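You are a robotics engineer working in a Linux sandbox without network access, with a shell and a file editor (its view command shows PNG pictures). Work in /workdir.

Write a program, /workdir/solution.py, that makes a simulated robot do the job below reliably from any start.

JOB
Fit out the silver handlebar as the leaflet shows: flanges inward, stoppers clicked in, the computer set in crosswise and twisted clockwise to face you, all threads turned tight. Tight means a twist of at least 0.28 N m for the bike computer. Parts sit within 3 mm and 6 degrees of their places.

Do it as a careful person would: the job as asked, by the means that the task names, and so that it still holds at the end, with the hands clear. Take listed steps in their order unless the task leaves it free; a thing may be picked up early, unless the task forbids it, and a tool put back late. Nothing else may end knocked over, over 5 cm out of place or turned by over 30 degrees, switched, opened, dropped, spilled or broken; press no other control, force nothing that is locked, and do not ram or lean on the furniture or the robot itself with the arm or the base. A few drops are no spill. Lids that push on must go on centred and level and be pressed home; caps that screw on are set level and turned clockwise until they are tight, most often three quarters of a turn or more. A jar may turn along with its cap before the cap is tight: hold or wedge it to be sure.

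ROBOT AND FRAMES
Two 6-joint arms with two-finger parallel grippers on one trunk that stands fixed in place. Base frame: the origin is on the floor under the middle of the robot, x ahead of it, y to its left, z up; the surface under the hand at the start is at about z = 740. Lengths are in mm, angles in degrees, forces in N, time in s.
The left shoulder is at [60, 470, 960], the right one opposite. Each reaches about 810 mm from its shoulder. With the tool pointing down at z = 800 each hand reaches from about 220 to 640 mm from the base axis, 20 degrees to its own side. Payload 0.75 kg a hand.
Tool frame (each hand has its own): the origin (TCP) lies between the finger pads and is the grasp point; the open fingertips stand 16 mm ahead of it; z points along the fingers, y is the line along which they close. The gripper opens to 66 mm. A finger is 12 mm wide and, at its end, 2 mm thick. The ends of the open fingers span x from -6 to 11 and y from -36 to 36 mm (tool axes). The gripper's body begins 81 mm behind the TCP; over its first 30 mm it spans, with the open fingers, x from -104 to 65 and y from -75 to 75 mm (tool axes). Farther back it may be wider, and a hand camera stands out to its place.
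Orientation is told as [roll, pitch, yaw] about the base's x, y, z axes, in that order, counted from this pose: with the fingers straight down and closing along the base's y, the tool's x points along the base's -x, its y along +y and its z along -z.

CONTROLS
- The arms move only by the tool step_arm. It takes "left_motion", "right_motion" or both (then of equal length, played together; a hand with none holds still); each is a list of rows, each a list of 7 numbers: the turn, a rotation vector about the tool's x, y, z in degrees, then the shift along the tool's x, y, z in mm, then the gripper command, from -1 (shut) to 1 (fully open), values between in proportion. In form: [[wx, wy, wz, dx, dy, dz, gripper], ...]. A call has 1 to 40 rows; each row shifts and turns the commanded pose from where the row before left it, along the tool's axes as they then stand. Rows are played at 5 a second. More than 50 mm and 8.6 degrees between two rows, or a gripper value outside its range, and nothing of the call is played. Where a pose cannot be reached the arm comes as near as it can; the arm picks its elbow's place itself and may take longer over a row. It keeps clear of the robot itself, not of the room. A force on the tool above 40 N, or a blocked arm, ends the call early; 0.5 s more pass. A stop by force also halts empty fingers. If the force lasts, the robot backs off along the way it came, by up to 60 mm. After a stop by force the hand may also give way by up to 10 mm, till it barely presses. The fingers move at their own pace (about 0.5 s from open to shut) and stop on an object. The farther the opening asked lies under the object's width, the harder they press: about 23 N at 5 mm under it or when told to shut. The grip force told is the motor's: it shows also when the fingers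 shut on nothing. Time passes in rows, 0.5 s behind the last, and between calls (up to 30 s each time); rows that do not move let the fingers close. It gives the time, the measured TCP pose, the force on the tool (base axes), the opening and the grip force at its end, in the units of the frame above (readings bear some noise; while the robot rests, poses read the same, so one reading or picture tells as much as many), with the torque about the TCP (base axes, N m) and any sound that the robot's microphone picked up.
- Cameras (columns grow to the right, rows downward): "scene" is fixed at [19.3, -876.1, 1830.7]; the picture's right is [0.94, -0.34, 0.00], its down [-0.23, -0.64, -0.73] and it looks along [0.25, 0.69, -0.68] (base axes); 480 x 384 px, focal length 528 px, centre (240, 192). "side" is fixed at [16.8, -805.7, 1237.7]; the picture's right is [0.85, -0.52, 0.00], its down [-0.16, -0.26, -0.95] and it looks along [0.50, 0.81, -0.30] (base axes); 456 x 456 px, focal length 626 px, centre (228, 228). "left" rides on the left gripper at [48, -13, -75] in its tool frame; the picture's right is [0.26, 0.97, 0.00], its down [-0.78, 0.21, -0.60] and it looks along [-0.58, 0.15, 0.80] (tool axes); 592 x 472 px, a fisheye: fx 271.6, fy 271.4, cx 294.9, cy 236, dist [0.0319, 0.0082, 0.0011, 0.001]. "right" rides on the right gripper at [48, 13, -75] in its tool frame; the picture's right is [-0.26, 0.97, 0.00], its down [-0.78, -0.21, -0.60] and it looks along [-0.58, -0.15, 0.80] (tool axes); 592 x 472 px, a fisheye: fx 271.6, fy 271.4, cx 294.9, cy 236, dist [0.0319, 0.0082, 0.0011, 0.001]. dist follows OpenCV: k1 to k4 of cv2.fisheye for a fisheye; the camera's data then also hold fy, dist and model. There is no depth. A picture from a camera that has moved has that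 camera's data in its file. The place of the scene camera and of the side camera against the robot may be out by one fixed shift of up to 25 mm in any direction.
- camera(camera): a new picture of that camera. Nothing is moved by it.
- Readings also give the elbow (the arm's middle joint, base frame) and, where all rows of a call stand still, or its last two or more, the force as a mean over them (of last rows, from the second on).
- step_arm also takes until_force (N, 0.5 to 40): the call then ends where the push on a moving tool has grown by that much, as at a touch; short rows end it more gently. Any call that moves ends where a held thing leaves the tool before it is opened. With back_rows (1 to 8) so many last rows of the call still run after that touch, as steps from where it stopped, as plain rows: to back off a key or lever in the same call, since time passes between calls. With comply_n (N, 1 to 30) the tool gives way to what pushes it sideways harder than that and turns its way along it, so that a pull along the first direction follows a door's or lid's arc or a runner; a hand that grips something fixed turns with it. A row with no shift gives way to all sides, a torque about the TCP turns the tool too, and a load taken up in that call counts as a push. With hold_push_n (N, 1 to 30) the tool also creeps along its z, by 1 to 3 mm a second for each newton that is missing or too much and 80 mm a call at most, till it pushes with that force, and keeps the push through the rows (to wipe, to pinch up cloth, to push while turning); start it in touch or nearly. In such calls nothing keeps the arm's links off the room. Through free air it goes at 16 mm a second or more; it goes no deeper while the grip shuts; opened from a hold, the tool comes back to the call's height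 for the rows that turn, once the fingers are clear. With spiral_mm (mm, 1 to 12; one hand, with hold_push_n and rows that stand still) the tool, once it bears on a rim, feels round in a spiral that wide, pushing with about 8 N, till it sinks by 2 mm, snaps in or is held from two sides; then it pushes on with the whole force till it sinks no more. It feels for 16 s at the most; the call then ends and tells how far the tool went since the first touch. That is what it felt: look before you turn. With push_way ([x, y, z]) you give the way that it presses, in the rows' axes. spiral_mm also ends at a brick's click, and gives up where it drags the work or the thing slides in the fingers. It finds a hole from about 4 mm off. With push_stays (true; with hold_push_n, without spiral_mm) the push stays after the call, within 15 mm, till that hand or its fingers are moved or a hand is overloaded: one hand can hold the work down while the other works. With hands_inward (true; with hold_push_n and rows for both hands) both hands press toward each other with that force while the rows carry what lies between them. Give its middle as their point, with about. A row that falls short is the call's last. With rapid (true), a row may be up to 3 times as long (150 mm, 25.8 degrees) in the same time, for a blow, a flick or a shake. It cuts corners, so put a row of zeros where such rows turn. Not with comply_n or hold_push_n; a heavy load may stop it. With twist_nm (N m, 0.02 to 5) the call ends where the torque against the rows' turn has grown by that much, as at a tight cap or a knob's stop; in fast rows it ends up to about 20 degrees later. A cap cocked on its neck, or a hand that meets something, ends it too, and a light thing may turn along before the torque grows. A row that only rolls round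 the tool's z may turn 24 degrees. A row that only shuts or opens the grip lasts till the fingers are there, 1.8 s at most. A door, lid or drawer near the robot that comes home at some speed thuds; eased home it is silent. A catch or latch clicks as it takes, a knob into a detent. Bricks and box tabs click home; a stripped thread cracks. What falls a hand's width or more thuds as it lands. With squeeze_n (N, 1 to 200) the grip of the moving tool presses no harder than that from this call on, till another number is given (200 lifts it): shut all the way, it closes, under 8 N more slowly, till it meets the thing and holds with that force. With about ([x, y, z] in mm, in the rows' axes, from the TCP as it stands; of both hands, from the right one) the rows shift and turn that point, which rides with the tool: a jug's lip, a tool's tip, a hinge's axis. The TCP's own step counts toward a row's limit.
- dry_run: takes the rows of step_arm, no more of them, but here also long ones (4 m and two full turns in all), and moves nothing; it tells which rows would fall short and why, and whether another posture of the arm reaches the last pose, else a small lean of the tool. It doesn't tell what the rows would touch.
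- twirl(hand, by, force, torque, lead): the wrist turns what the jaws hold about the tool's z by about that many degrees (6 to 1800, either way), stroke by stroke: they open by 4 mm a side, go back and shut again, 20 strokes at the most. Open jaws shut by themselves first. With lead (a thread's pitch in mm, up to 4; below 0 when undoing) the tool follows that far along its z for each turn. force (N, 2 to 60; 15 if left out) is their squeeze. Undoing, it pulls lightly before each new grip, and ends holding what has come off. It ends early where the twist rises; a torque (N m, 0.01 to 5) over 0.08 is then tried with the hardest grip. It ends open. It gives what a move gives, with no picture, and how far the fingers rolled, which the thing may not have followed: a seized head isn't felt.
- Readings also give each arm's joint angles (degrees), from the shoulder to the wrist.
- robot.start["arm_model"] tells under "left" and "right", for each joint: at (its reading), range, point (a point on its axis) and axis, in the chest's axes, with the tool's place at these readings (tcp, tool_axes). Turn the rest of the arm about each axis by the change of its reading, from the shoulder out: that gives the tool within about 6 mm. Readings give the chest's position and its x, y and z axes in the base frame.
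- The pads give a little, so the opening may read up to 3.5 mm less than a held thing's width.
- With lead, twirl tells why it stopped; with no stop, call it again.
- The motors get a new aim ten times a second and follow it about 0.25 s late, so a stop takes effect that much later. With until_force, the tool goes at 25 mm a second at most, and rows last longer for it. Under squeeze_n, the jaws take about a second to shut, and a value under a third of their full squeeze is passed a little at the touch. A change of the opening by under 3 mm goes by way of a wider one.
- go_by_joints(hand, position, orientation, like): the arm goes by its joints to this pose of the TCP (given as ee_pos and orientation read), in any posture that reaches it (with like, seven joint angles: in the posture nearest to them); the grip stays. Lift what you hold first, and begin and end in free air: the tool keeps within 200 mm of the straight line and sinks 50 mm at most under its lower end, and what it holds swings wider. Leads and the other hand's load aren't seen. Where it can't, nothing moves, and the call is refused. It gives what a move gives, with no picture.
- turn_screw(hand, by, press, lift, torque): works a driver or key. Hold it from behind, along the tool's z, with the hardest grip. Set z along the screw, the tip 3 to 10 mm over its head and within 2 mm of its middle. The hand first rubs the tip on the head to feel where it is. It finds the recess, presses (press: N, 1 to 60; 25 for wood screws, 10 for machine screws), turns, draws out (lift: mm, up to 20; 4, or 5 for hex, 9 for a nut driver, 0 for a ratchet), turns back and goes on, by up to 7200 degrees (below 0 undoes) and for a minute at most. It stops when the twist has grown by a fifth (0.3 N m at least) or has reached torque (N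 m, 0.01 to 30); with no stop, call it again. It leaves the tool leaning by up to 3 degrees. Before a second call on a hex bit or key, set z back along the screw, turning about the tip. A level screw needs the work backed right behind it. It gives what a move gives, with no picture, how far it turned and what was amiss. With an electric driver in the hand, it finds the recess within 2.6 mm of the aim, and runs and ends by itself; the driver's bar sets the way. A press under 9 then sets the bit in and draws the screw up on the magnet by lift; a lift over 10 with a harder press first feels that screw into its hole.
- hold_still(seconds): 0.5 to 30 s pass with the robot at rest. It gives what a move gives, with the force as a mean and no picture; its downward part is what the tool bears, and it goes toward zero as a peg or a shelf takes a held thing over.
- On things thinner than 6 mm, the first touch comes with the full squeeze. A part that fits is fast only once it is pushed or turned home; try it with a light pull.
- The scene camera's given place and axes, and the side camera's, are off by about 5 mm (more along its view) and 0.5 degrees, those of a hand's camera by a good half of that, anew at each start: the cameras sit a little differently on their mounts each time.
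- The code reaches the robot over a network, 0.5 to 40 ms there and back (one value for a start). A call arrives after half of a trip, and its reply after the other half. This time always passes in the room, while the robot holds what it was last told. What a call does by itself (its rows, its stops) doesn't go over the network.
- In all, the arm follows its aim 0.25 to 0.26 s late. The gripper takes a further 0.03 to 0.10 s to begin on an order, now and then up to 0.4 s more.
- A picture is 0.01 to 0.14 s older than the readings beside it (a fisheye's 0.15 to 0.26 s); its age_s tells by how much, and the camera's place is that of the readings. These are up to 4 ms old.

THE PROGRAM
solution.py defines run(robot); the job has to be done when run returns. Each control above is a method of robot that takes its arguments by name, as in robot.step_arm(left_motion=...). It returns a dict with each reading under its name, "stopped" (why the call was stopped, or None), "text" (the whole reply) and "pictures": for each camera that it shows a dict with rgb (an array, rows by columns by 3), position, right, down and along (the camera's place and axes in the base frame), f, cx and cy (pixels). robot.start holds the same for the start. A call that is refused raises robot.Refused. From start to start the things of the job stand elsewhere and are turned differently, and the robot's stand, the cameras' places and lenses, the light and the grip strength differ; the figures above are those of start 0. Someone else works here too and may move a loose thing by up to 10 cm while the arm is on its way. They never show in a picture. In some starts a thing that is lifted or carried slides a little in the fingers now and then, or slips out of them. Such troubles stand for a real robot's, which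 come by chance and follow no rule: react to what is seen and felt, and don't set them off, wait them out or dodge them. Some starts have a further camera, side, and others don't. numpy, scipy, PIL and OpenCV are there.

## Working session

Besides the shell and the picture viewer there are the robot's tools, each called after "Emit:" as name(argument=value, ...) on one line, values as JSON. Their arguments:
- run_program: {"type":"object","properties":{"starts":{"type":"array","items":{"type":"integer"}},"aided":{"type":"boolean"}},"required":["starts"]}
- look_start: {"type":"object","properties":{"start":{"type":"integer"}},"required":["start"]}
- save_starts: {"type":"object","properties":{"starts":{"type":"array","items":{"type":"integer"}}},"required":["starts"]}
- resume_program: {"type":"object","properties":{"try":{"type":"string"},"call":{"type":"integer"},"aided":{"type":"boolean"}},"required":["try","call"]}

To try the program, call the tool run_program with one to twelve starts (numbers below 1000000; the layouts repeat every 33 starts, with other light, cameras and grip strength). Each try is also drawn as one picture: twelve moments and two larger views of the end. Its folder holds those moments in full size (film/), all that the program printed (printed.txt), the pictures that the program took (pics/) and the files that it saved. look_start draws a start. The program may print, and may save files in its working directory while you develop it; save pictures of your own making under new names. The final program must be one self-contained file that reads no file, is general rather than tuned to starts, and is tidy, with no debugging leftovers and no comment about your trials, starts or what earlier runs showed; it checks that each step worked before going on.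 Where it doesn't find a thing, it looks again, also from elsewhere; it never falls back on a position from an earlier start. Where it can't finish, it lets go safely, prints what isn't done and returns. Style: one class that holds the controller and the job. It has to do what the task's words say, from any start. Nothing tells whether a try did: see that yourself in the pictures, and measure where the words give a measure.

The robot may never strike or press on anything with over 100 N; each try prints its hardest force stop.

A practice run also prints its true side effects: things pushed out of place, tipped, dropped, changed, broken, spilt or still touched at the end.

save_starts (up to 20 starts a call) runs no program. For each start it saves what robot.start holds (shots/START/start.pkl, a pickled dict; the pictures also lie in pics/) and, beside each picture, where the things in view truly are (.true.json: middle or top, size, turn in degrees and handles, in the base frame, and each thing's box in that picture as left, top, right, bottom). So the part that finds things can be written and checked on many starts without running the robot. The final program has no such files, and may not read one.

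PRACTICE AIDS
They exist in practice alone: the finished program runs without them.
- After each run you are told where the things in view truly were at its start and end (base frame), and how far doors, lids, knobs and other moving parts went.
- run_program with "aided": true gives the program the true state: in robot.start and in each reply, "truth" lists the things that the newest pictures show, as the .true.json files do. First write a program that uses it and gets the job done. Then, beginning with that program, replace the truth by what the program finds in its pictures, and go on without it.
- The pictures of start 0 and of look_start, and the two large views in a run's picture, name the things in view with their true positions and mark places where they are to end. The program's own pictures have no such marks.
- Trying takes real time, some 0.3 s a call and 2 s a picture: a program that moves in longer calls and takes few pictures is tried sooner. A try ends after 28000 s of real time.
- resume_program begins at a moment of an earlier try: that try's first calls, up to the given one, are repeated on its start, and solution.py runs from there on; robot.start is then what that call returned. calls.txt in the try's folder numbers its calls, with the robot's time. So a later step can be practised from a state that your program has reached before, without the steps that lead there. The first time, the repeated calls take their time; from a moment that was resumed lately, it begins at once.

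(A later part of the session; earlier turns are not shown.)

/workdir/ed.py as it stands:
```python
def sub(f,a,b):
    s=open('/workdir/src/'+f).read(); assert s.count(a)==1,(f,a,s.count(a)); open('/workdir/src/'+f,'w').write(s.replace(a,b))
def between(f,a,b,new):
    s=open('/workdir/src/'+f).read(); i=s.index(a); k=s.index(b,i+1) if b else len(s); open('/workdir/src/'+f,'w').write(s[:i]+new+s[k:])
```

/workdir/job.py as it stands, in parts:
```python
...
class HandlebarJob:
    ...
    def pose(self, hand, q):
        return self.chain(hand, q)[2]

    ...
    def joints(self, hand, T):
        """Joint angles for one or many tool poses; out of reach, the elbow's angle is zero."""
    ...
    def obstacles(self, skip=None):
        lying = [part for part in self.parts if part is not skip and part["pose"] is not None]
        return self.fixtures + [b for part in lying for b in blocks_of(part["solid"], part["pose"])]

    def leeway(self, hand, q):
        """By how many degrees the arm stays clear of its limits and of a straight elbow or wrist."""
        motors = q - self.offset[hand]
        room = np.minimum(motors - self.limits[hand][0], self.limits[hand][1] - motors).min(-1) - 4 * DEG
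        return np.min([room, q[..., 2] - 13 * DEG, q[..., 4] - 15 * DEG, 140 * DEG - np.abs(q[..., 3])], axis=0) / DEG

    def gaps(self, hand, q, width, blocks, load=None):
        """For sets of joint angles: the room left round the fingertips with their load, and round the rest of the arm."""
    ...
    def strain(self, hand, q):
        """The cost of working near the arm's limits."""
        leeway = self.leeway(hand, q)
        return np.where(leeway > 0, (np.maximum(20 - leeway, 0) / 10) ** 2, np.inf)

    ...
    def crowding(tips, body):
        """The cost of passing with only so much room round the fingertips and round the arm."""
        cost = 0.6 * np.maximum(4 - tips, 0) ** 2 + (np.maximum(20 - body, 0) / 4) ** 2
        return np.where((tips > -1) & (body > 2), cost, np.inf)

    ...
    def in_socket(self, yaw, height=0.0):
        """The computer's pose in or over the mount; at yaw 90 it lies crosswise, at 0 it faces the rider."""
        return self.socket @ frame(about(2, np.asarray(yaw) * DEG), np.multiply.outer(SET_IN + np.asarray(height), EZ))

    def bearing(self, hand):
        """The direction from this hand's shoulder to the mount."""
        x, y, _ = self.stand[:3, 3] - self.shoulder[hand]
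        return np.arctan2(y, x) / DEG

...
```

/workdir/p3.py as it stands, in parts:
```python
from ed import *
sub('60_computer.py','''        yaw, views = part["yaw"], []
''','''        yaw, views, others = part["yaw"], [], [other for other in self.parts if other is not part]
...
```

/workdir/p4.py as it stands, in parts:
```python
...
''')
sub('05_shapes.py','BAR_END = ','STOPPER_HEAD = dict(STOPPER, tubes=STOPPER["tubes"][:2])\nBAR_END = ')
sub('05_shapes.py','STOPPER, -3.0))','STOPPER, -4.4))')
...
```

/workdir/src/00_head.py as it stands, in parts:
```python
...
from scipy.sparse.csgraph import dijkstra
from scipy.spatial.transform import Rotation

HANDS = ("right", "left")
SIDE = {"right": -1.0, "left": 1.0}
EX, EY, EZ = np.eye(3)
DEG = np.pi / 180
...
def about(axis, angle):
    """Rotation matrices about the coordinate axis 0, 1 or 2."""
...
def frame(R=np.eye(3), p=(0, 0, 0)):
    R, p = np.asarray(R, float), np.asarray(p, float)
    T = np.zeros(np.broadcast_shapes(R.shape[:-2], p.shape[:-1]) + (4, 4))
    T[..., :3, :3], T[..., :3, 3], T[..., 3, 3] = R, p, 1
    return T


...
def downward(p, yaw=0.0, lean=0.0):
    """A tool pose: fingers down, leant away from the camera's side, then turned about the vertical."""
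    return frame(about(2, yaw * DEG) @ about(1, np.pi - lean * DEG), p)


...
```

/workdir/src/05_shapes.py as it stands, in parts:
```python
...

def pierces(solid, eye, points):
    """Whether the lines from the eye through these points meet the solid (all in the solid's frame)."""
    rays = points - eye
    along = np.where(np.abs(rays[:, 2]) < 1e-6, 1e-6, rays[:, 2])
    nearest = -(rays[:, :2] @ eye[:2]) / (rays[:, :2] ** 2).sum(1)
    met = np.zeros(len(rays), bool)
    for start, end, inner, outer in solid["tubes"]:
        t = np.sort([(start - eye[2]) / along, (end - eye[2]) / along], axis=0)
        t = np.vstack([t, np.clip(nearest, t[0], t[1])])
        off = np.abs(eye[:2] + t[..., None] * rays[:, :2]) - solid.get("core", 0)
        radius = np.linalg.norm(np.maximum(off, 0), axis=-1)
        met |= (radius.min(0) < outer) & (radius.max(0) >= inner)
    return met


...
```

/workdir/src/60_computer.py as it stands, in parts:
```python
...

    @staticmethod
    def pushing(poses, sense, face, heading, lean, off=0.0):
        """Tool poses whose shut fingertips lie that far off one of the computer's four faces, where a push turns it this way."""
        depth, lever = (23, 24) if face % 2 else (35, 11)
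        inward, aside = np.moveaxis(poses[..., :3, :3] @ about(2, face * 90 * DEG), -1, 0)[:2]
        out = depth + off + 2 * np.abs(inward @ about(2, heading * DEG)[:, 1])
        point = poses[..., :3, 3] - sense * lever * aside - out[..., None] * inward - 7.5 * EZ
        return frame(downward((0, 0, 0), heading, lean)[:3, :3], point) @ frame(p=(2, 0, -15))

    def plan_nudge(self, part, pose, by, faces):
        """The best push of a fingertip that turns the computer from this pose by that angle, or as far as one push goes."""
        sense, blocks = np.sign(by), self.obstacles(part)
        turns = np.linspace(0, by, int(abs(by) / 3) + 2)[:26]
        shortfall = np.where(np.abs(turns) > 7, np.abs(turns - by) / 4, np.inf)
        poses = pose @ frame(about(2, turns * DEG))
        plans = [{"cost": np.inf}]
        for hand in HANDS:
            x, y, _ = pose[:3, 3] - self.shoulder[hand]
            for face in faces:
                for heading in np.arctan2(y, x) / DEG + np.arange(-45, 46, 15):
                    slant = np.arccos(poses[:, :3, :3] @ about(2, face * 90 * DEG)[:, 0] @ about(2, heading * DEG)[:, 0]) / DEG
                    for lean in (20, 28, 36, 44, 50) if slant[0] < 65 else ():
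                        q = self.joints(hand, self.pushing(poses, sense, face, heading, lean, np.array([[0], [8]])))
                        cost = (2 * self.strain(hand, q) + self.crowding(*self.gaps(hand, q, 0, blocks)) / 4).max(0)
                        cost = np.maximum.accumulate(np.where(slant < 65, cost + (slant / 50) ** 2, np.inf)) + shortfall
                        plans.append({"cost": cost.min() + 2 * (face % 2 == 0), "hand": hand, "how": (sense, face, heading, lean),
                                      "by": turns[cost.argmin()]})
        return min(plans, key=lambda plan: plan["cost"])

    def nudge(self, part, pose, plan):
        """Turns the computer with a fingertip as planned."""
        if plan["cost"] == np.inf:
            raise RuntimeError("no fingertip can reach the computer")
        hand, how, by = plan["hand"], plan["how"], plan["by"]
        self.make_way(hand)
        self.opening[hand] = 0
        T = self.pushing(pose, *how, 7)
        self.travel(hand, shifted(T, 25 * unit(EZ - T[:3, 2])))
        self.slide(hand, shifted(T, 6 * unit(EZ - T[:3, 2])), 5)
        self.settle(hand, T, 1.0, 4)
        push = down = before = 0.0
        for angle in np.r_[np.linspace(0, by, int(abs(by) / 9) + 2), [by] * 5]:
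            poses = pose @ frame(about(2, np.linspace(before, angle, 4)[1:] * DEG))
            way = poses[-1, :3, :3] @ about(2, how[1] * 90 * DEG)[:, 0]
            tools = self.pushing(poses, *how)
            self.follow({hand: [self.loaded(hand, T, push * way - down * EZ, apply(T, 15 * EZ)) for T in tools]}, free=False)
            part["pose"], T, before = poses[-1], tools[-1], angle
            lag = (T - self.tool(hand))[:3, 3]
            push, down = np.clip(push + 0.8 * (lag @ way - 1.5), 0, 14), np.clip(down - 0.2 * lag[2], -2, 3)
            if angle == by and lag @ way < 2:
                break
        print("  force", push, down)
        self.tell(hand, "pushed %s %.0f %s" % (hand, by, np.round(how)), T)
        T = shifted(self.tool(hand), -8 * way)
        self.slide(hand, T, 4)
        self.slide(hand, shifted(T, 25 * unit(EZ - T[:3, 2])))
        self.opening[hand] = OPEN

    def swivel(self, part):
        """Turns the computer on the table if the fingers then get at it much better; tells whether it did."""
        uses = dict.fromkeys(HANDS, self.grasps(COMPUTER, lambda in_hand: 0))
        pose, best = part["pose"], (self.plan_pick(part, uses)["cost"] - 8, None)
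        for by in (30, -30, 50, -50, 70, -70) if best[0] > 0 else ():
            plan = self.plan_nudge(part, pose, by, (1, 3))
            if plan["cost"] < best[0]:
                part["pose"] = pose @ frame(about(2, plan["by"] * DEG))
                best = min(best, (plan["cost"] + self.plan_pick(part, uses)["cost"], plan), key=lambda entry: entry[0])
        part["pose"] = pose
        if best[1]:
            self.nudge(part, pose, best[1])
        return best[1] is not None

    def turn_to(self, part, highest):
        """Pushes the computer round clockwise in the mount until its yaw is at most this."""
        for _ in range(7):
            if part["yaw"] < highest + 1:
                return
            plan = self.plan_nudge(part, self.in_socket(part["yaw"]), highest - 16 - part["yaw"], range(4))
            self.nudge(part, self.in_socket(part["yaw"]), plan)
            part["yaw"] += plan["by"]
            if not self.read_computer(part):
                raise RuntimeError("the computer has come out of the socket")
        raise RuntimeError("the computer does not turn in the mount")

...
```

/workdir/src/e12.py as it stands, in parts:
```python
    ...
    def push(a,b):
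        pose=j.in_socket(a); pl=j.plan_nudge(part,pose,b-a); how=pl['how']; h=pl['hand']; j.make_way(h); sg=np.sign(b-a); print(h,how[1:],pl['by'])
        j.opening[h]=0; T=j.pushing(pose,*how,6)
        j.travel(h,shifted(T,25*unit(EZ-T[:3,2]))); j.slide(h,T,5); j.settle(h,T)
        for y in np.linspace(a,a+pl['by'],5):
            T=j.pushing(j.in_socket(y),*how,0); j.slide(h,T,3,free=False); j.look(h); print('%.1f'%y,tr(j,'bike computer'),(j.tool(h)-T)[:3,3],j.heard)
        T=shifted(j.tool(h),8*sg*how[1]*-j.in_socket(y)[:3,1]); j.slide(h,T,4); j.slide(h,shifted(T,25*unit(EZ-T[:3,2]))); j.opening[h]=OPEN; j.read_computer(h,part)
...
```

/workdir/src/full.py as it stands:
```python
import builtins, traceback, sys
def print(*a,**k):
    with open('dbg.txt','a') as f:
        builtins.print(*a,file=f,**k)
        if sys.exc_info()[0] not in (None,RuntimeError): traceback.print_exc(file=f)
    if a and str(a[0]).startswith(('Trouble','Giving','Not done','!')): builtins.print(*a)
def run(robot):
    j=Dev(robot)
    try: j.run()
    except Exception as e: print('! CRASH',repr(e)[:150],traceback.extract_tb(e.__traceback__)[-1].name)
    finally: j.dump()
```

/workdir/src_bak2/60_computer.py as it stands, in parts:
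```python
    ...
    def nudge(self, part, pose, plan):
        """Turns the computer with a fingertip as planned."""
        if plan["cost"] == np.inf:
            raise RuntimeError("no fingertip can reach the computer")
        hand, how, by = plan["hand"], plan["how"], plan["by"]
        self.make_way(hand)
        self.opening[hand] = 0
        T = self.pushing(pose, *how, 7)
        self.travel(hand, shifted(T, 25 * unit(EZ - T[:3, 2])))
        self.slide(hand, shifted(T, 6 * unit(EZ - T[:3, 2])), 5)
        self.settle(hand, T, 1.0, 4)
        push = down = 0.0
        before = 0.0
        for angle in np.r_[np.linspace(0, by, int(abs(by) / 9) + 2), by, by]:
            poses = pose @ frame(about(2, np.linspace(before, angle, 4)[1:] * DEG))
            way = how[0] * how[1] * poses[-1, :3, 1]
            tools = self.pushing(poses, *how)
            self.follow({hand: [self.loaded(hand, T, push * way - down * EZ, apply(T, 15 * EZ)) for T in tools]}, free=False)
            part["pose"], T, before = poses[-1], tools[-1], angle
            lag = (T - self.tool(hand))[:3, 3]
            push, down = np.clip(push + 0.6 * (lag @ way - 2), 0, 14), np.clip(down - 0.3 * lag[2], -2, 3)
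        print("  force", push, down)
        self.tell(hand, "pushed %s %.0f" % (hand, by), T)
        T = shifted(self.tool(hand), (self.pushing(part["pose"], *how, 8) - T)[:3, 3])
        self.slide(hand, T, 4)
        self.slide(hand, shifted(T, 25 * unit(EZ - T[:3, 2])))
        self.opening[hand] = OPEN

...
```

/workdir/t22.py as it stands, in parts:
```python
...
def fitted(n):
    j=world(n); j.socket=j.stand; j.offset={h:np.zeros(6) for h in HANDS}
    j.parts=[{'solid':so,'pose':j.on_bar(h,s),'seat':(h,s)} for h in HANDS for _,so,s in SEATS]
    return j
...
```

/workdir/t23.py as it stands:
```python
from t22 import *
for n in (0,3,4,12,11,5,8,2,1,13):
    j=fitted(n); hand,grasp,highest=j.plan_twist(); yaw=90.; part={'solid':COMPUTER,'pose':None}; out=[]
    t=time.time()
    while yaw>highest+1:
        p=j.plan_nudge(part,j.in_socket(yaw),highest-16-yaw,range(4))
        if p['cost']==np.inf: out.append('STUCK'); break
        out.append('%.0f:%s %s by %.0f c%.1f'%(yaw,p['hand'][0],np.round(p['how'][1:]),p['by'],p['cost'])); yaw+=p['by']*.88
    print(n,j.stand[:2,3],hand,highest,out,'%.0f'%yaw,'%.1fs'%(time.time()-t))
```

```bash
cd /workdir && cat > p5.py <<'E'
from ed import *
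between('60_computer.py','    @staticmethod\n    def pushing','    def nudge','''    @staticmethod
    def pushing(poses, sense, end, heading, lean, off=0.0):
        """Tool poses whose shut fingertips lie that far off the long side that turns the computer this way, near this end."""
        R = downward((0, 0, 0), heading, lean)[:3, :3]
        edges = (SHUT_FINGERS - SHUT_FINGERS[0]) @ R.T
        edges = edges[edges[:, 2] < 6.5] * (1, 1, 0)
        outward, inward = end * poses[..., :3, 0], sense * end * poses[..., :3, 1]
        ahead = inward @ edges.T
        touching = softmax(ahead / 1.5, axis=-1) @ edges
        lever, out = 23 - (touching * outward).sum(-1), 23 + off + ahead.max(-1)
        point = poses[..., :3, 3] + lever[..., None] * outward - out[..., None] * inward - 7.5 * EZ
        return frame(R, point - R @ SHUT_FINGERS[0])

    def plan_nudge(self, part, pose, by, steepest):
        """The best push of a fingertip that turns the computer from this pose by that angle, or as far as one push goes.

        The fingers point at most steepest degrees away from the way they push."""
        sense, blocks = np.sign(by), self.obstacles(part)
        turns = np.linspace(0, by, int(abs(by) / 3) + 2)[:26]
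        shortfall = np.where(np.abs(turns) > 7, np.abs(turns - by) / 4, np.inf)
        poses = pose @ frame(about(2, turns * DEG))
        plans = [{"cost": np.inf}]
        for hand in HANDS:
            x, y, _ = pose[:3, 3] - self.shoulder[hand]
            for end in (-1, 1):
                for heading in np.arctan2(y, x) / DEG + np.arange(-45, 46, 15):
                    slant = np.arccos(sense * end * poses[:, :3, 1] @ about(2, heading * DEG)[:, 0]) / DEG
                    for lean in (20, 28, 36, 44, 50) if slant[0] < steepest else ():
                        q = self.joints(hand, self.pushing(poses, sense, end, heading, lean, np.array([[0], [8]])))
                        cost = (3 * self.strain(hand, q) + self.crowding(*self.gaps(hand, q, 0, blocks)) / 4).max(0)
                        cost = np.maximum.accumulate(np.where(slant < steepest, cost + (slant / 55) ** 2, np.inf)) + shortfall
                        plans.append({"cost": cost.min(), "hand": hand, "how": (sense, end, heading, lean), "by": turns[cost.argmin()]})
        return min(plans, key=lambda plan: plan["cost"])

''')
sub('60_computer.py','way = poses[-1, :3, :3] @ about(2, how[1] * 90 * DEG)[:, 0]','way = how[0] * how[1] * poses[-1, :3, 1]')
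sub('60_computer.py','by, (1, 3))','by, 65)')
sub('60_computer.py','part["yaw"], range(4))','part["yaw"], 115)')
sub('00_head.py','from scipy.spatial.transform import Rotation\n','from scipy.spatial.transform import Rotation\nfrom scipy.special import softmax\n')
sub('05_shapes.py','''

def pierces''','''
# Points on the edges of the shut fingers, the middle of their leading edge first.
SHUT_FINGERS = np.array([(x, y * (2 + 0.29 * up), 15 - up) for up in range(30) for x in (-2 - 0.2 * up, 9.5 + 0.24 * up) for y in (0, -1, 1)])


def pierces''')
E
python3 p5.py && ./build.sh full.py && sed -i 's/range(4))/115)/' t23.py && python3 t23.py
```

```text
0 [670.  85.] left 10.0 ['90:l [  1. -32.  44.] by -73 c8.3', '26:l [  1. -47.  50.] by -32 c4.1'] -2 0.7s
3 [620.  85.] left 18.0 ['90:l [  1. -35.  36.] by -73 c4.2', '25:l [  1. -50.  44.] by -23 c0.5'] 5 0.6s
4 [620.  35.] left 10.0 ['90:l [  1. -23.  44.] by -73 c7.3', '26:l [  1. -53.  50.] by -32 c1.6'] -2 0.7s
12 [670. -65.] right 38.0 ['90:r [ 1. 49. 50.] by -15 c18.6', '77:r [ 1. 49. 50.] by -9 c19.1', '69:r [ 1. 34. 44.] by -9 c21.5', '62:r [ 1. 34. 50.] by -8 c18.2', '54:r [ 1. 19. 50.] by -9 c21.8', '46:r [-1. 49. 50.] by -24 c10.3'] 25 1.9s
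11 [ 670. -115.] right 58.0 ['90:r [ 1. 15. 44.] by -48 c5.9'] 48 0.3s
5 [620. -15.] right 54.0 ['90:l [  1. -41.  44.] by -52 c1.7'] 44 0.3s
8 [620. -65.] right 70.0 ['90:r [ 1. 21. 44.] by -36 c2.5'] 58 0.3s
2 [ 620. -115.] right 54.0 ['90:r [ 1. 17. 44.] by -52 c1.7'] 44 0.3s
1 [570. -15.] right 82.0 ['90:l [  1. -29.  36.] by -24 c0.3'] 69 0.2s
13 [ 570. -115.] right 82.0 ['90:r [  1. -10.  36.] by -24 c0.1'] 69 0.2s
```

```bash
cd /workdir && cat > t27.py <<'E'
from t22 import *
j=fitted(12); blocks=j.obstacles(); hand='right'; yaws=np.arange(90,19,-10.); poses=j.in_socket(yaws)
for end in (1,-1):
  for heading in j.bearing(hand)+np.arange(-15,31,10):
    slant=np.arccos(-end*poses[:,:3,1]@about(2,heading*DEG)[:,0])/DEG
    for lean in (44,50,56,62):
        q=j.joints(hand,j.pushing(poses,-1,end,heading,lean)); t,b=j.gaps(hand,q,0,blocks); lw=j.leeway(hand,q)
        if ((lw>0)&(t>-1)&(b>2)&(slant<130)).any(): print(end,'%.0f'%heading,lean,' '.join('%3.0f/%2.0f/%2.0f,%2.0f'%a for a in zip(slant,np.maximum(lw,-9),t,b)))
E
python3 t27.py
```

```text
1 19 44  19/ 8/13,13  29/ 5/16,13  39/-2/16,13  49/-9/14,13  59/-9/11,12  69/-9/ 8,11  79/-9/ 2,11  89/-9/-3,11
1 19 50  19/12/ 9, 2  29/10/13, 2  39/ 8/16, 2  49/ 5/14, 2  59/ 2/13, 5  69/-9/12, 7  79/-9/ 6, 5  89/-9/ 2, 3
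1 29 44  29/11/14,13  39/ 8/16,13  49/ 6/15,13  59/-0/13,14  69/-9/12,15  79/-9/ 8,14  89/-9/ 5,13  99/-9/ 1,13
1 29 50  29/12/11, 2  39/13/15, 2  49/11/14, 2  59/ 8/13, 3  69/ 5/12, 6  79/-9/11, 5  89/-9/ 9, 4  99/-9/ 6, 3
1 39 44  39/11/13,16  49/ 9/15,17  59/ 6/13,18  69/-1/13,19  79/-9/12,17  89/-9/11,15  99/-9/ 8,14 109/-9/ 4,13
1 39 50  39/11/10, 8  49/12/13, 7  59/11/13, 8  69/ 8/12, 8  79/-4/13, 6  89/-9/12, 5  99/-9/10, 4 109/-9/ 8, 3
1 49 44  49/10/13,16  59/ 7/13,17  69/ 2/13,20  79/-9/14,17  89/-9/15,15  99/-9/13,14 109/-9/10,13 119/-9/ 7,13
1 49 50  49/14/10,12  59/12/13,12  69/ 9/12,10  79/ 0/13, 6  89/-9/14, 5  99/-9/12, 4 109/-9/10, 4 119/-9/ 8, 3
1 49 56  49/ 6/ 7, 2  59/ 7/11, 2  69/ 9/10,-0  79/ 6/10,-5  89/-2/14,-5  99/-9/14,-4 109/-9/12,-3 119/-9/ 9,-3
1 59 44  59/ 5/13,16  69/-3/13,18  79/-9/16,17  89/-9/17,16  99/-9/17,15 109/-9/15,14 119/-9/13,14 129/-9/10,13
1 59 50  59/10/11,12  69/ 7/12,11  79/-4/13, 8  89/-9/15, 5  99/-9/14, 5 109/-9/12, 5 119/-9/10, 5 129/-9/ 8, 5
1 59 56  59/12/ 8, 3  69/10/10, 2  79/ 5/10,-3  89/-5/14,-4  99/-9/14,-4 109/-9/12,-4 119/-9/ 9,-2 129/-9/ 7,-1
-1 19 44 161/-9/-1,21 151/-9/-1,23 141/-9/-0,24 131/-9/ 1,24 121/-2/ 4,23 111/ 4/ 9,22 101/ 7/14,22  91/ 9/13,22
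-1 19 50 161/-9/-12,16 151/-9/-12,17 141/ 1/-8,16 131/ 4/-4,15 121/ 7/ 1,14 111/ 9/ 6,13 101/11/11,12  91/12/12,12
-1 19 56 161/ 1/-17, 9 151/ 4/-13, 9 141/ 6/-9, 8 131/ 8/-5, 6 121/ 9/ 0, 4 111/ 8/ 5, 2 101/ 7/10, 2  91/ 7/12, 2
-1 29 44 151/-9/-1,23 141/-9/-1,24 131/-9/-1,25 121/-9/ 0,25 111/ 1/ 4,26 101/ 6/10,25  91/ 8/13,24  81/12/11,25
-1 29 50 151/-9/-12,14 141/-7/-12,14 131/ 2/-8,18 121/ 5/-3,19 111/ 8/ 2,16 101/10/ 7,14  91/12/12,13  81/10/10,14
-1 29 56 151/ 2/-17, 9 141/ 5/-13,12 131/ 7/-9,12 121/ 6/-4, 8 111/ 5/ 0, 5 101/ 3/ 6, 3  91/ 2/12, 2  81/-1/ 9, 3
-1 39 44 141/-9/ 2,24 131/-9/ 2,24 121/-9/ 2,25 111/-9/ 3,25 101/-3/ 6,27  91/ 5/12,26  81/10/11,24  71/16/13,26
-1 39 50 141/-9/-9,13 131/-9/-10,13 121/-1/-7,15 111/ 4/-2,20 101/ 7/ 3,19  91/ 9/ 9,16  81/13/10,13  71/ 9/12,15
-1 39 56 141/ 0/-16, 6 131/ 3/-12, 9 121/ 6/-8,13 111/ 8/-3,12 101/ 7/ 2, 8  91/ 5/ 8, 5  81/ 3/ 9, 3  71/-1/11, 4
-1 49 44 131/-9/ 8,27 121/-9/ 8,27 111/-9/ 8,27 101/-9/ 9,28  91/-9/10,29  81/ 5/11,29  71/12/14,26  61/15/12,26
-1 49 50 131/-9/-3,15 121/-9/-3,15 111/-9/-3,15 101/-3/-1,17  91/ 4/ 5,23  81/ 9/10,18  71/15/13,15  61/15/12,16
-1 49 56 131/-9/-13, 4 121/-2/-11, 6 111/ 2/-7,11 101/ 5/-2,15  91/ 8/ 4,15  81/12/ 9, 8  71/ 9/13, 4  61/ 8/11, 5
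-1 49 62 131/ 0/-15, 1 121/ 3/-12, 4 111/ 5/-7, 9 101/ 7/-2,13  91/ 9/ 4, 7  81/ 7/ 9,-2  71/ 6/12,-8  61/ 5/10,-6
-1 59 44 121/-9/ 4,25 111/-9/ 6,27 101/-9/ 7,28  91/-9/ 8,29  81/-9/10,31  71/ 5/14,29  61/10/16,27  51/11/13,26
-1 59 50 121/-9/ 6,21 111/-9/ 7,21 101/-9/ 8,21  91/-9/ 8,21  81/ 0/10,24  71/10/13,19  61/13/15,16  51/14/12,15
-1 59 56 121/-9/-1, 9 111/-9/-2, 9 101/-9/-2, 9  91/-2/ 1,12  81/ 5/ 9,18  71/12/13, 8  61/14/15, 5  51/16/12, 4
-1 59 62 121/-9/-9,-2 111/-8/-9,-2 101/-1/-5, 3  91/ 3/ 1, 8  81/ 8/ 9,10  71/13/12,-1  61/15/15,-6  51/16/11,-8
```

```bash
cd /workdir && ls && wc -l src/*.py && cat build.sh && cat src/60_computer.py
```

```text
__pycache__
build.sh
cal_006_start0.pkl
cal_006_start13.pkl
cal_006_start24.pkl
cal_006_start3.pkl
cal_006_start41.pkl
cal_006_start55.pkl
ed.py
fit0.py
fit_005_start1.pkl
fit_005_start7.pkl
geo0.py
job.py
kin0.py
lib0.py
mock.py
mont.py
mounts.pkl
o1.txt
o2.txt
p1.py
p2.py
p3.py
p4.py
p5.py
pics
pts_0.pkl
pts_13.pkl
pts_24.pkl
pts_3.pkl
pts_41.pkl
pts_55.pkl
runs
sfm.py
sfm_005_start1.pkl
sfm_005_start7.pkl
shots
sm.sh
solution.py
src
src_bak1
src_bak2
src_bak3
start0
survey.py
survey.txt
t1.py
t10.py
t11.py
t12.py
t13.py
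t14.py
t15.py
t16.py
t17.py
t18.py
t19.py
t2.py
t20.py
t21.py
t22.py
t23.py
t24.py
t25.py
t26.py
t27.py
t3.py
t4.py
t5.py
t6.py
t7.py
t8.py
t9.py
util.py
view
   137 src/00_head.py
    91 src/05_shapes.py
    76 src/06_room.py
   217 src/10_arm.py
    96 src/20_calib.py
   104 src/30_vision.py
    94 src/35_find.py
   210 src/40_plan.py
    59 src/45_survey.py
    98 src/50_pick.py
   209 src/55_bar.py
   261 src/60_computer.py
    46 src/70_job.py
     4 src/90_run.py
    54 src/dev_base.py
    29 src/e1.py
    18 src/e10.py
    28 src/e11.py
    22 src/e12.py
    11 src/e13.py
    17 src/e14.py
    24 src/e2.py
    37 src/e3.py
    11 src/e4.py
    35 src/e5.py
    20 src/e6.py
    32 src/e7.py
    19 src/e8.py
     8 src/e9.py
    35 src/ex_lib.py
    11 src/full.py
     4 src/quiet.py
  2117 total
#!/bin/bash
# build.sh [experiment]
cd /workdir/src
if [ -z "$1" ]; then cat [0-9]*.py > ../solution.py; else cat $(ls [0-8]*.py) dev_base.py $1 > ../solution.py; fi
cat $(ls [0-8]*.py) dev_base.py > ../job.py
python3 -m py_compile ../solution.py

    # ------------------------------------------------------------------ fitting the computer

    def in_socket(self, yaw, height=0.0):
        """The computer's pose in or over the mount; at yaw 90 it lies crosswise, at 0 it faces the rider."""
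        return self.socket @ frame(about(2, np.asarray(yaw) * DEG), np.multiply.outer(SET_IN + np.asarray(height), EZ))

    def bearing(self, hand):
        """The direction from this hand's shoulder to the mount."""
        x, y, _ = self.stand[:3, 3] - self.shoulder[hand]
        return np.arctan2(y, x) / DEG

    def poised(self, tilt, height):
        """The computer's pose crosswise over the mount, tipped toward the robot about the ring's near rim."""
        rim = np.array([0, 17, -SET_IN])
        return self.in_socket(CROSSWISE, height) @ frame(about(0, -np.asarray(tilt) * DEG), rim) @ frame(p=-rim)

    def setting(self, hand, in_hand):
        """What it costs to set the computer in when it is held like that, and how far the arm has to tip it to reach."""
        tilts = np.arange(0, 37, 2.0)
        q = self.joints(hand, self.poised(tilts[:, None], np.array([1, 25])) @ inverse(in_hand))
        cost = (tilts / 11) ** 2 + self.strain(hand, q).max(1)
        some = cost < np.inf
        if some.any():
            cost[some] += self.crowding(*(gap.min(1) for gap in self.gaps(hand, q[some], 58, self.fixtures)))
        return cost.min(), tilts[cost.argmin()]

    def view_mount(self, hand, swing=0.0):
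        """A picture of the mount from above and behind."""
        self.make_way(hand)
        R = about(2, (self.bearing(hand) + swing) * DEG)
        for back in range(35, 200, 10):
            T = downward(self.socket[:3, 3] + R @ (-back, 0, 62), self.bearing(hand) + swing, 25)
            if self.leeway(hand, self.joints(hand, T)) > 8:
                break
        self.travel(hand, T)
        return self.look(hand)

    def sight_socket(self, views):
        T, share = self.fit(MOUNT, self.socket, views, (3, 3, 2, 0.5, 0.5, 0.1))
        self.note(MOUNT, self.socket[:3, 3], T, share)
        if share > 0.5:
            self.socket = frame(self.socket[:3, :3], T[:3, 3])

    def read_computer(self, part):
        """Looks at the computer on the mount and notes its yaw; tells whether it sits in the socket."""
        hand = "left" if self.stand[1, 3] > 0 else "right"
        yaw, views, others = part["yaw"], [], [other for other in self.parts if other is not part]
        for swing in (0, 20, -20):
            views.append(self.view_mount(hand, swing))
            best = (None, 0.0)
            for off in sorted(range(-180, 180, 12), key=abs):
                best = max(best, self.fit(COMPUTER, self.in_socket(yaw + off), views, (3, 3, 1, 3, 3, 10)), key=lambda fit: fit[1])
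                if best[1] > 0.8:
                    break
            self.note(COMPUTER, self.in_socket(yaw)[:3, 3], *best)
            if best[1] > 0.55:
                local = inverse(self.in_socket(yaw)) @ best[0]
                part["pose"], part["yaw"] = best[0], yaw + np.arctan2(local[1, 0], local[0, 0]) / DEG
                self.parts = others + [part]
                print("  read %.1f" % part["yaw"], local[:3, 3], local[:2, 2] / DEG, best[1], tr(self, "bike computer"))
                return np.linalg.norm(local[:3, 3]) < 3 and local[2, 2] > np.cos(4 * DEG)
        self.parts = others
        raise RuntimeError("the computer is not on the mount")

    def hover(self, hand, tilt):
        """Lowers the computer to just over the mount, checking its hold on the way; tells whether it got there."""
        for height in (8, 2, 2, 2):
            goal = self.poised(tilt, height + max(3 - tilt / 4, 0))
            T = goal @ inverse(self.held[hand]["in_hand"])
            if self.leeway(hand, self.joints(hand, T)) < -2:
                break
            self.slide(hand, T, 4)
            self.settle(hand, T, 0.6 if height < 5 else 1.5)
            self.tell(hand, "over %d" % tilt, T)
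            seen = self.check_hold(hand, self.look(hand))
            if seen and height < 5 and (np.abs(difference(self.carried(hand), goal)) < (1.3, 1.3, 2, 4 * DEG, 4 * DEG, 1.5 * DEG)).all():
                return True
        return False

    def set_in(self, part):
        """Takes the computer, holds it crosswise just over the mount and lets it settle into it."""
        plan = self.stage(part, {hand: self.grasps(COMPUTER, lambda in_hand: self.setting(hand, in_hand)[0]) for hand in HANDS})
        hand = plan["hand"]
        self.opening[hand] = OPEN
        views = [] if "seat" in part else [self.view_mount(hand, swing) for swing in (-20, 20)]
        self.sight_socket(views)
        self.pick(part, plan)
        for _ in range(3):
            cost, tilt = self.setting(hand, part["in_hand"])
            if cost == np.inf:
                break
            self.travel(hand, self.poised(tilt, 25) @ inverse(part["in_hand"]))
            views.append(self.look(hand))
            self.check_hold(hand, views[-1])
            self.sight_socket(views)
            if self.hover(hand, tilt):
                part.update(seat="mount", yaw=CROSSWISE, turned=False, pose=self.in_socket(CROSSWISE))
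                return self.let_go(hand)
            self.slide(hand, shifted(self.tool(hand), 20 * EZ), 5)
        raise RuntimeError("the computer cannot be brought over the mount")

    def let_go(self, hand):
        """Releases the computer on the mount and draws the hand away."""
        self.held[hand] = None
        self.fingers(hand, OPEN)
        self.slide(hand, shifted(self.tool(hand), 28 * unit(EZ - self.tool(hand)[:3, 2])))

    def sweep(self, hand, grasp, yaws):
        """The cost of each step of turning the computer through these yaws in this grasp."""
        q = self.joints(hand, self.in_socket(yaws) @ grasp)
        cost = self.strain(hand, q)
        some = cost < np.inf
        if some.any():
            cost[some] += self.crowding(*self.gaps(hand, q[some], 56, self.fixtures)) / 4
        return cost

    def plan_twist(self):
        """The hand and the grasp that turn the computer to its stop best, and the highest yaw at which they can take it."""
        yaws, plans = np.arange(-6, 97, 4.0), []
        for hand in HANDS:
            for lean in (30, 38, 42, 46):
                for along in (-12, -20, -26):
                    for roll in (0, -7, 7, -13, 13, -16, 16):
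                        grasp = clasping(0, lean, along, roll, 7 - abs(roll) / 4)
                        cost = np.maximum.accumulate(self.sweep(hand, grasp, yaws))
                        highest = yaws[cost <= max(cost[4] + 1, 3)].max()
                        plans.append((cost[4] + (roll / 10) ** 2 + (along / 30) ** 2 - highest / 60, hand, grasp, highest))
        cost, *plan = min(plans, key=lambda plan: plan[0])
        if cost == np.inf:
            raise RuntimeError("no hand can twist the computer")
        return plan

    def twist(self, hand, part, grasp):
        """Takes the computer in the mount and turns it clockwise against its stop; tells whether it is tight."""
        self.make_way(hand)
        self.opening[hand] = OPEN
        T = self.in_socket(part["yaw"]) @ grasp
        self.travel(hand, shifted(T, 32 * unit(EZ - T[:3, 2])))
        self.slide(hand, T, 5)
        self.settle(hand, T, 1.0, 3)
        self.tell(hand, "pinch", T)
        self.fingers(hand, 0)
        part["in_hand"], self.held[hand] = inverse(grasp), part
        yaws = np.arange(part["yaw"], -13, -1.5)
        path = self.joints(hand, self.in_socket(yaws, -4) @ grasp)
        path = path[np.minimum.accumulate(self.leeway(hand, path)) > -3]
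        quick, torque = max(np.count_nonzero(yaws > 6), 1), 0.0
        for rows in [path[:quick:2], *path[quick:, None]]:
            self.follow({hand: rows}, free=False)
            local = inverse(self.socket) @ self.carried(hand)
            part["yaw"], torque = np.arctan2(local[1, 0], local[0, 0]) / DEG, self.reply[hand + "_wrist_torque"][2]
            print("tw %.1f:%.2f" % (part["yaw"], torque), end=" ")
            if torque > 0.7:
                break
        self.let_go(hand)
        return torque > 0.55

    @staticmethod
    def pushing(poses, sense, end, heading, lean, off=0.0):
        """Tool poses whose shut fingertips lie that far off the long side that turns the computer this way, near this end."""
        R = downward((0, 0, 0), heading, lean)[:3, :3]
        edges = (SHUT_FINGERS - SHUT_FINGERS[0]) @ R.T
        edges = edges[edges[:, 2] < 6.5] * (1, 1, 0)
        outward, inward = end * poses[..., :3, 0], sense * end * poses[..., :3, 1]
        ahead = inward @ edges.T
        touching = softmax(ahead / 1.5, axis=-1) @ edges
        lever, out = 23 - (touching * outward).sum(-1), 23 + off + ahead.max(-1)
        point = poses[..., :3, 3] + lever[..., None] * outward - out[..., None] * inward - 7.5 * EZ
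        return frame(R, point - R @ SHUT_FINGERS[0])

    def plan_nudge(self, part, pose, by, steepest):
        """The best push of a fingertip that turns the computer from this pose by that angle, or as far as one push goes.

        The fingers point at most steepest degrees away from the way they push."""
        sense, blocks = np.sign(by), self.obstacles(part)
        turns = np.linspace(0, by, int(abs(by) / 3) + 2)[:26]
        shortfall = np.where(np.abs(turns) > 7, np.abs(turns - by) / 4, np.inf)
        poses = pose @ frame(about(2, turns * DEG))
        plans = [{"cost": np.inf}]
        for hand in HANDS:
            x, y, _ = pose[:3, 3] - self.shoulder[hand]
            for end in (-1, 1):
                for heading in np.arctan2(y, x) / DEG + np.arange(-45, 46, 15):
                    slant = np.arccos(sense * end * poses[:, :3, 1] @ about(2, heading * DEG)[:, 0]) / DEG
                    for lean in (20, 28, 36, 44, 50) if slant[0] < steepest else ():
                        q = self.joints(hand, self.pushing(poses, sense, end, heading, lean, np.array([[0], [8]])))
                        cost = (3 * self.strain(hand, q) + self.crowding(*self.gaps(hand, q, 0, blocks)) / 4).max(0)
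                        cost = np.maximum.accumulate(np.where(slant < steepest, cost + (slant / 55) ** 2, np.inf)) + shortfall
                        plans.append({"cost": cost.min(), "hand": hand, "how": (sense, end, heading, lean), "by": turns[cost.argmin()]})
        return min(plans, key=lambda plan: plan["cost"])

    def nudge(self, part, pose, plan):
        """Turns the computer with a fingertip as planned."""
        if plan["cost"] == np.inf:
            raise RuntimeError("no fingertip can reach the computer")
        hand, how, by = plan["hand"], plan["how"], plan["by"]
        self.make_way(hand)
        self.opening[hand] = 0
        T = self.pushing(pose, *how, 7)
        self.travel(hand, shifted(T, 25 * unit(EZ - T[:3, 2])))
        self.slide(hand, shifted(T, 6 * unit(EZ - T[:3, 2])), 5)
        self.settle(hand, T, 1.0, 4)
        push = down = before = 0.0
        for angle in np.r_[np.linspace(0, by, int(abs(by) / 9) + 2), [by] * 5]:
            poses = pose @ frame(about(2, np.linspace(before, angle, 4)[1:] * DEG))
            way = how[0] * how[1] * poses[-1, :3, 1]
            tools = self.pushing(poses, *how)
            self.follow({hand: [self.loaded(hand, T, push * way - down * EZ, apply(T, 15 * EZ)) for T in tools]}, free=False)
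            part["pose"], T, before = poses[-1], tools[-1], angle
            lag = (T - self.tool(hand))[:3, 3]
            push, down = np.clip(push + 0.8 * (lag @ way - 1.5), 0, 14), np.clip(down - 0.2 * lag[2], -2, 3)
            if angle == by and lag @ way < 2:
                break
        print("  force", push, down)
        self.tell(hand, "pushed %s %.0f %s" % (hand, by, np.round(how)), T)
        T = shifted(self.tool(hand), -8 * way)
        self.slide(hand, T, 4)
        self.slide(hand, shifted(T, 25 * unit(EZ - T[:3, 2])))
        self.opening[hand] = OPEN

    def swivel(self, part):
        """Turns the computer on the table if the fingers then get at it much better; tells whether it did."""
        uses = dict.fromkeys(HANDS, self.grasps(COMPUTER, lambda in_hand: 0))
        pose, best = part["pose"], (self.plan_pick(part, uses)["cost"] - 8, None)
        for by in (30, -30, 50, -50, 70, -70) if best[0] > 0 else ():
            plan = self.plan_nudge(part, pose, by, 65)
            if plan["cost"] < best[0]:
                part["pose"] = pose @ frame(about(2, plan["by"] * DEG))
                best = min(best, (plan["cost"] + self.plan_pick(part, uses)["cost"], plan), key=lambda entry: entry[0])
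        part["pose"] = pose
        if best[1]:
            self.nudge(part, pose, best[1])
        return best[1] is not None

    def turn_to(self, part, highest):
        """Pushes the computer round clockwise in the mount until its yaw is at most this."""
        for _ in range(7):
            if part["yaw"] < highest + 1:
                return
            plan = self.plan_nudge(part, self.in_socket(part["yaw"]), highest - 16 - part["yaw"], 115)
            self.nudge(part, self.in_socket(part["yaw"]), plan)
            part["yaw"] += plan["by"]
            if not self.read_computer(part):
                raise RuntimeError("the computer has come out of the socket")
        raise RuntimeError("the computer does not turn in the mount")

    def fit_computer(self):
        """Sets the computer in crosswise and twists it tight."""
        part = next((part for part in self.parts if part["solid"] is COMPUTER), {"solid": COMPUTER, "seat": "mount", "yaw": CROSSWISE})
        seated = "seat" in part and self.read_computer(part)
        if not seated or not (part.get("turned") or abs(part["yaw"] - CROSSWISE) < 5):
            self.set_in(part)
            if not self.read_computer(part) or abs(part["yaw"] - CROSSWISE) > 5:
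                raise RuntimeError("the computer has not settled into the socket")
        part["turned"] = True
        hand, grasp, highest = self.plan_twist()
        self.turn_to(part, highest)
        tight = self.twist(hand, part, grasp)
        if not (self.read_computer(part) and tight and abs(part["yaw"]) < 5):
            raise RuntimeError("the computer is not tight")
```

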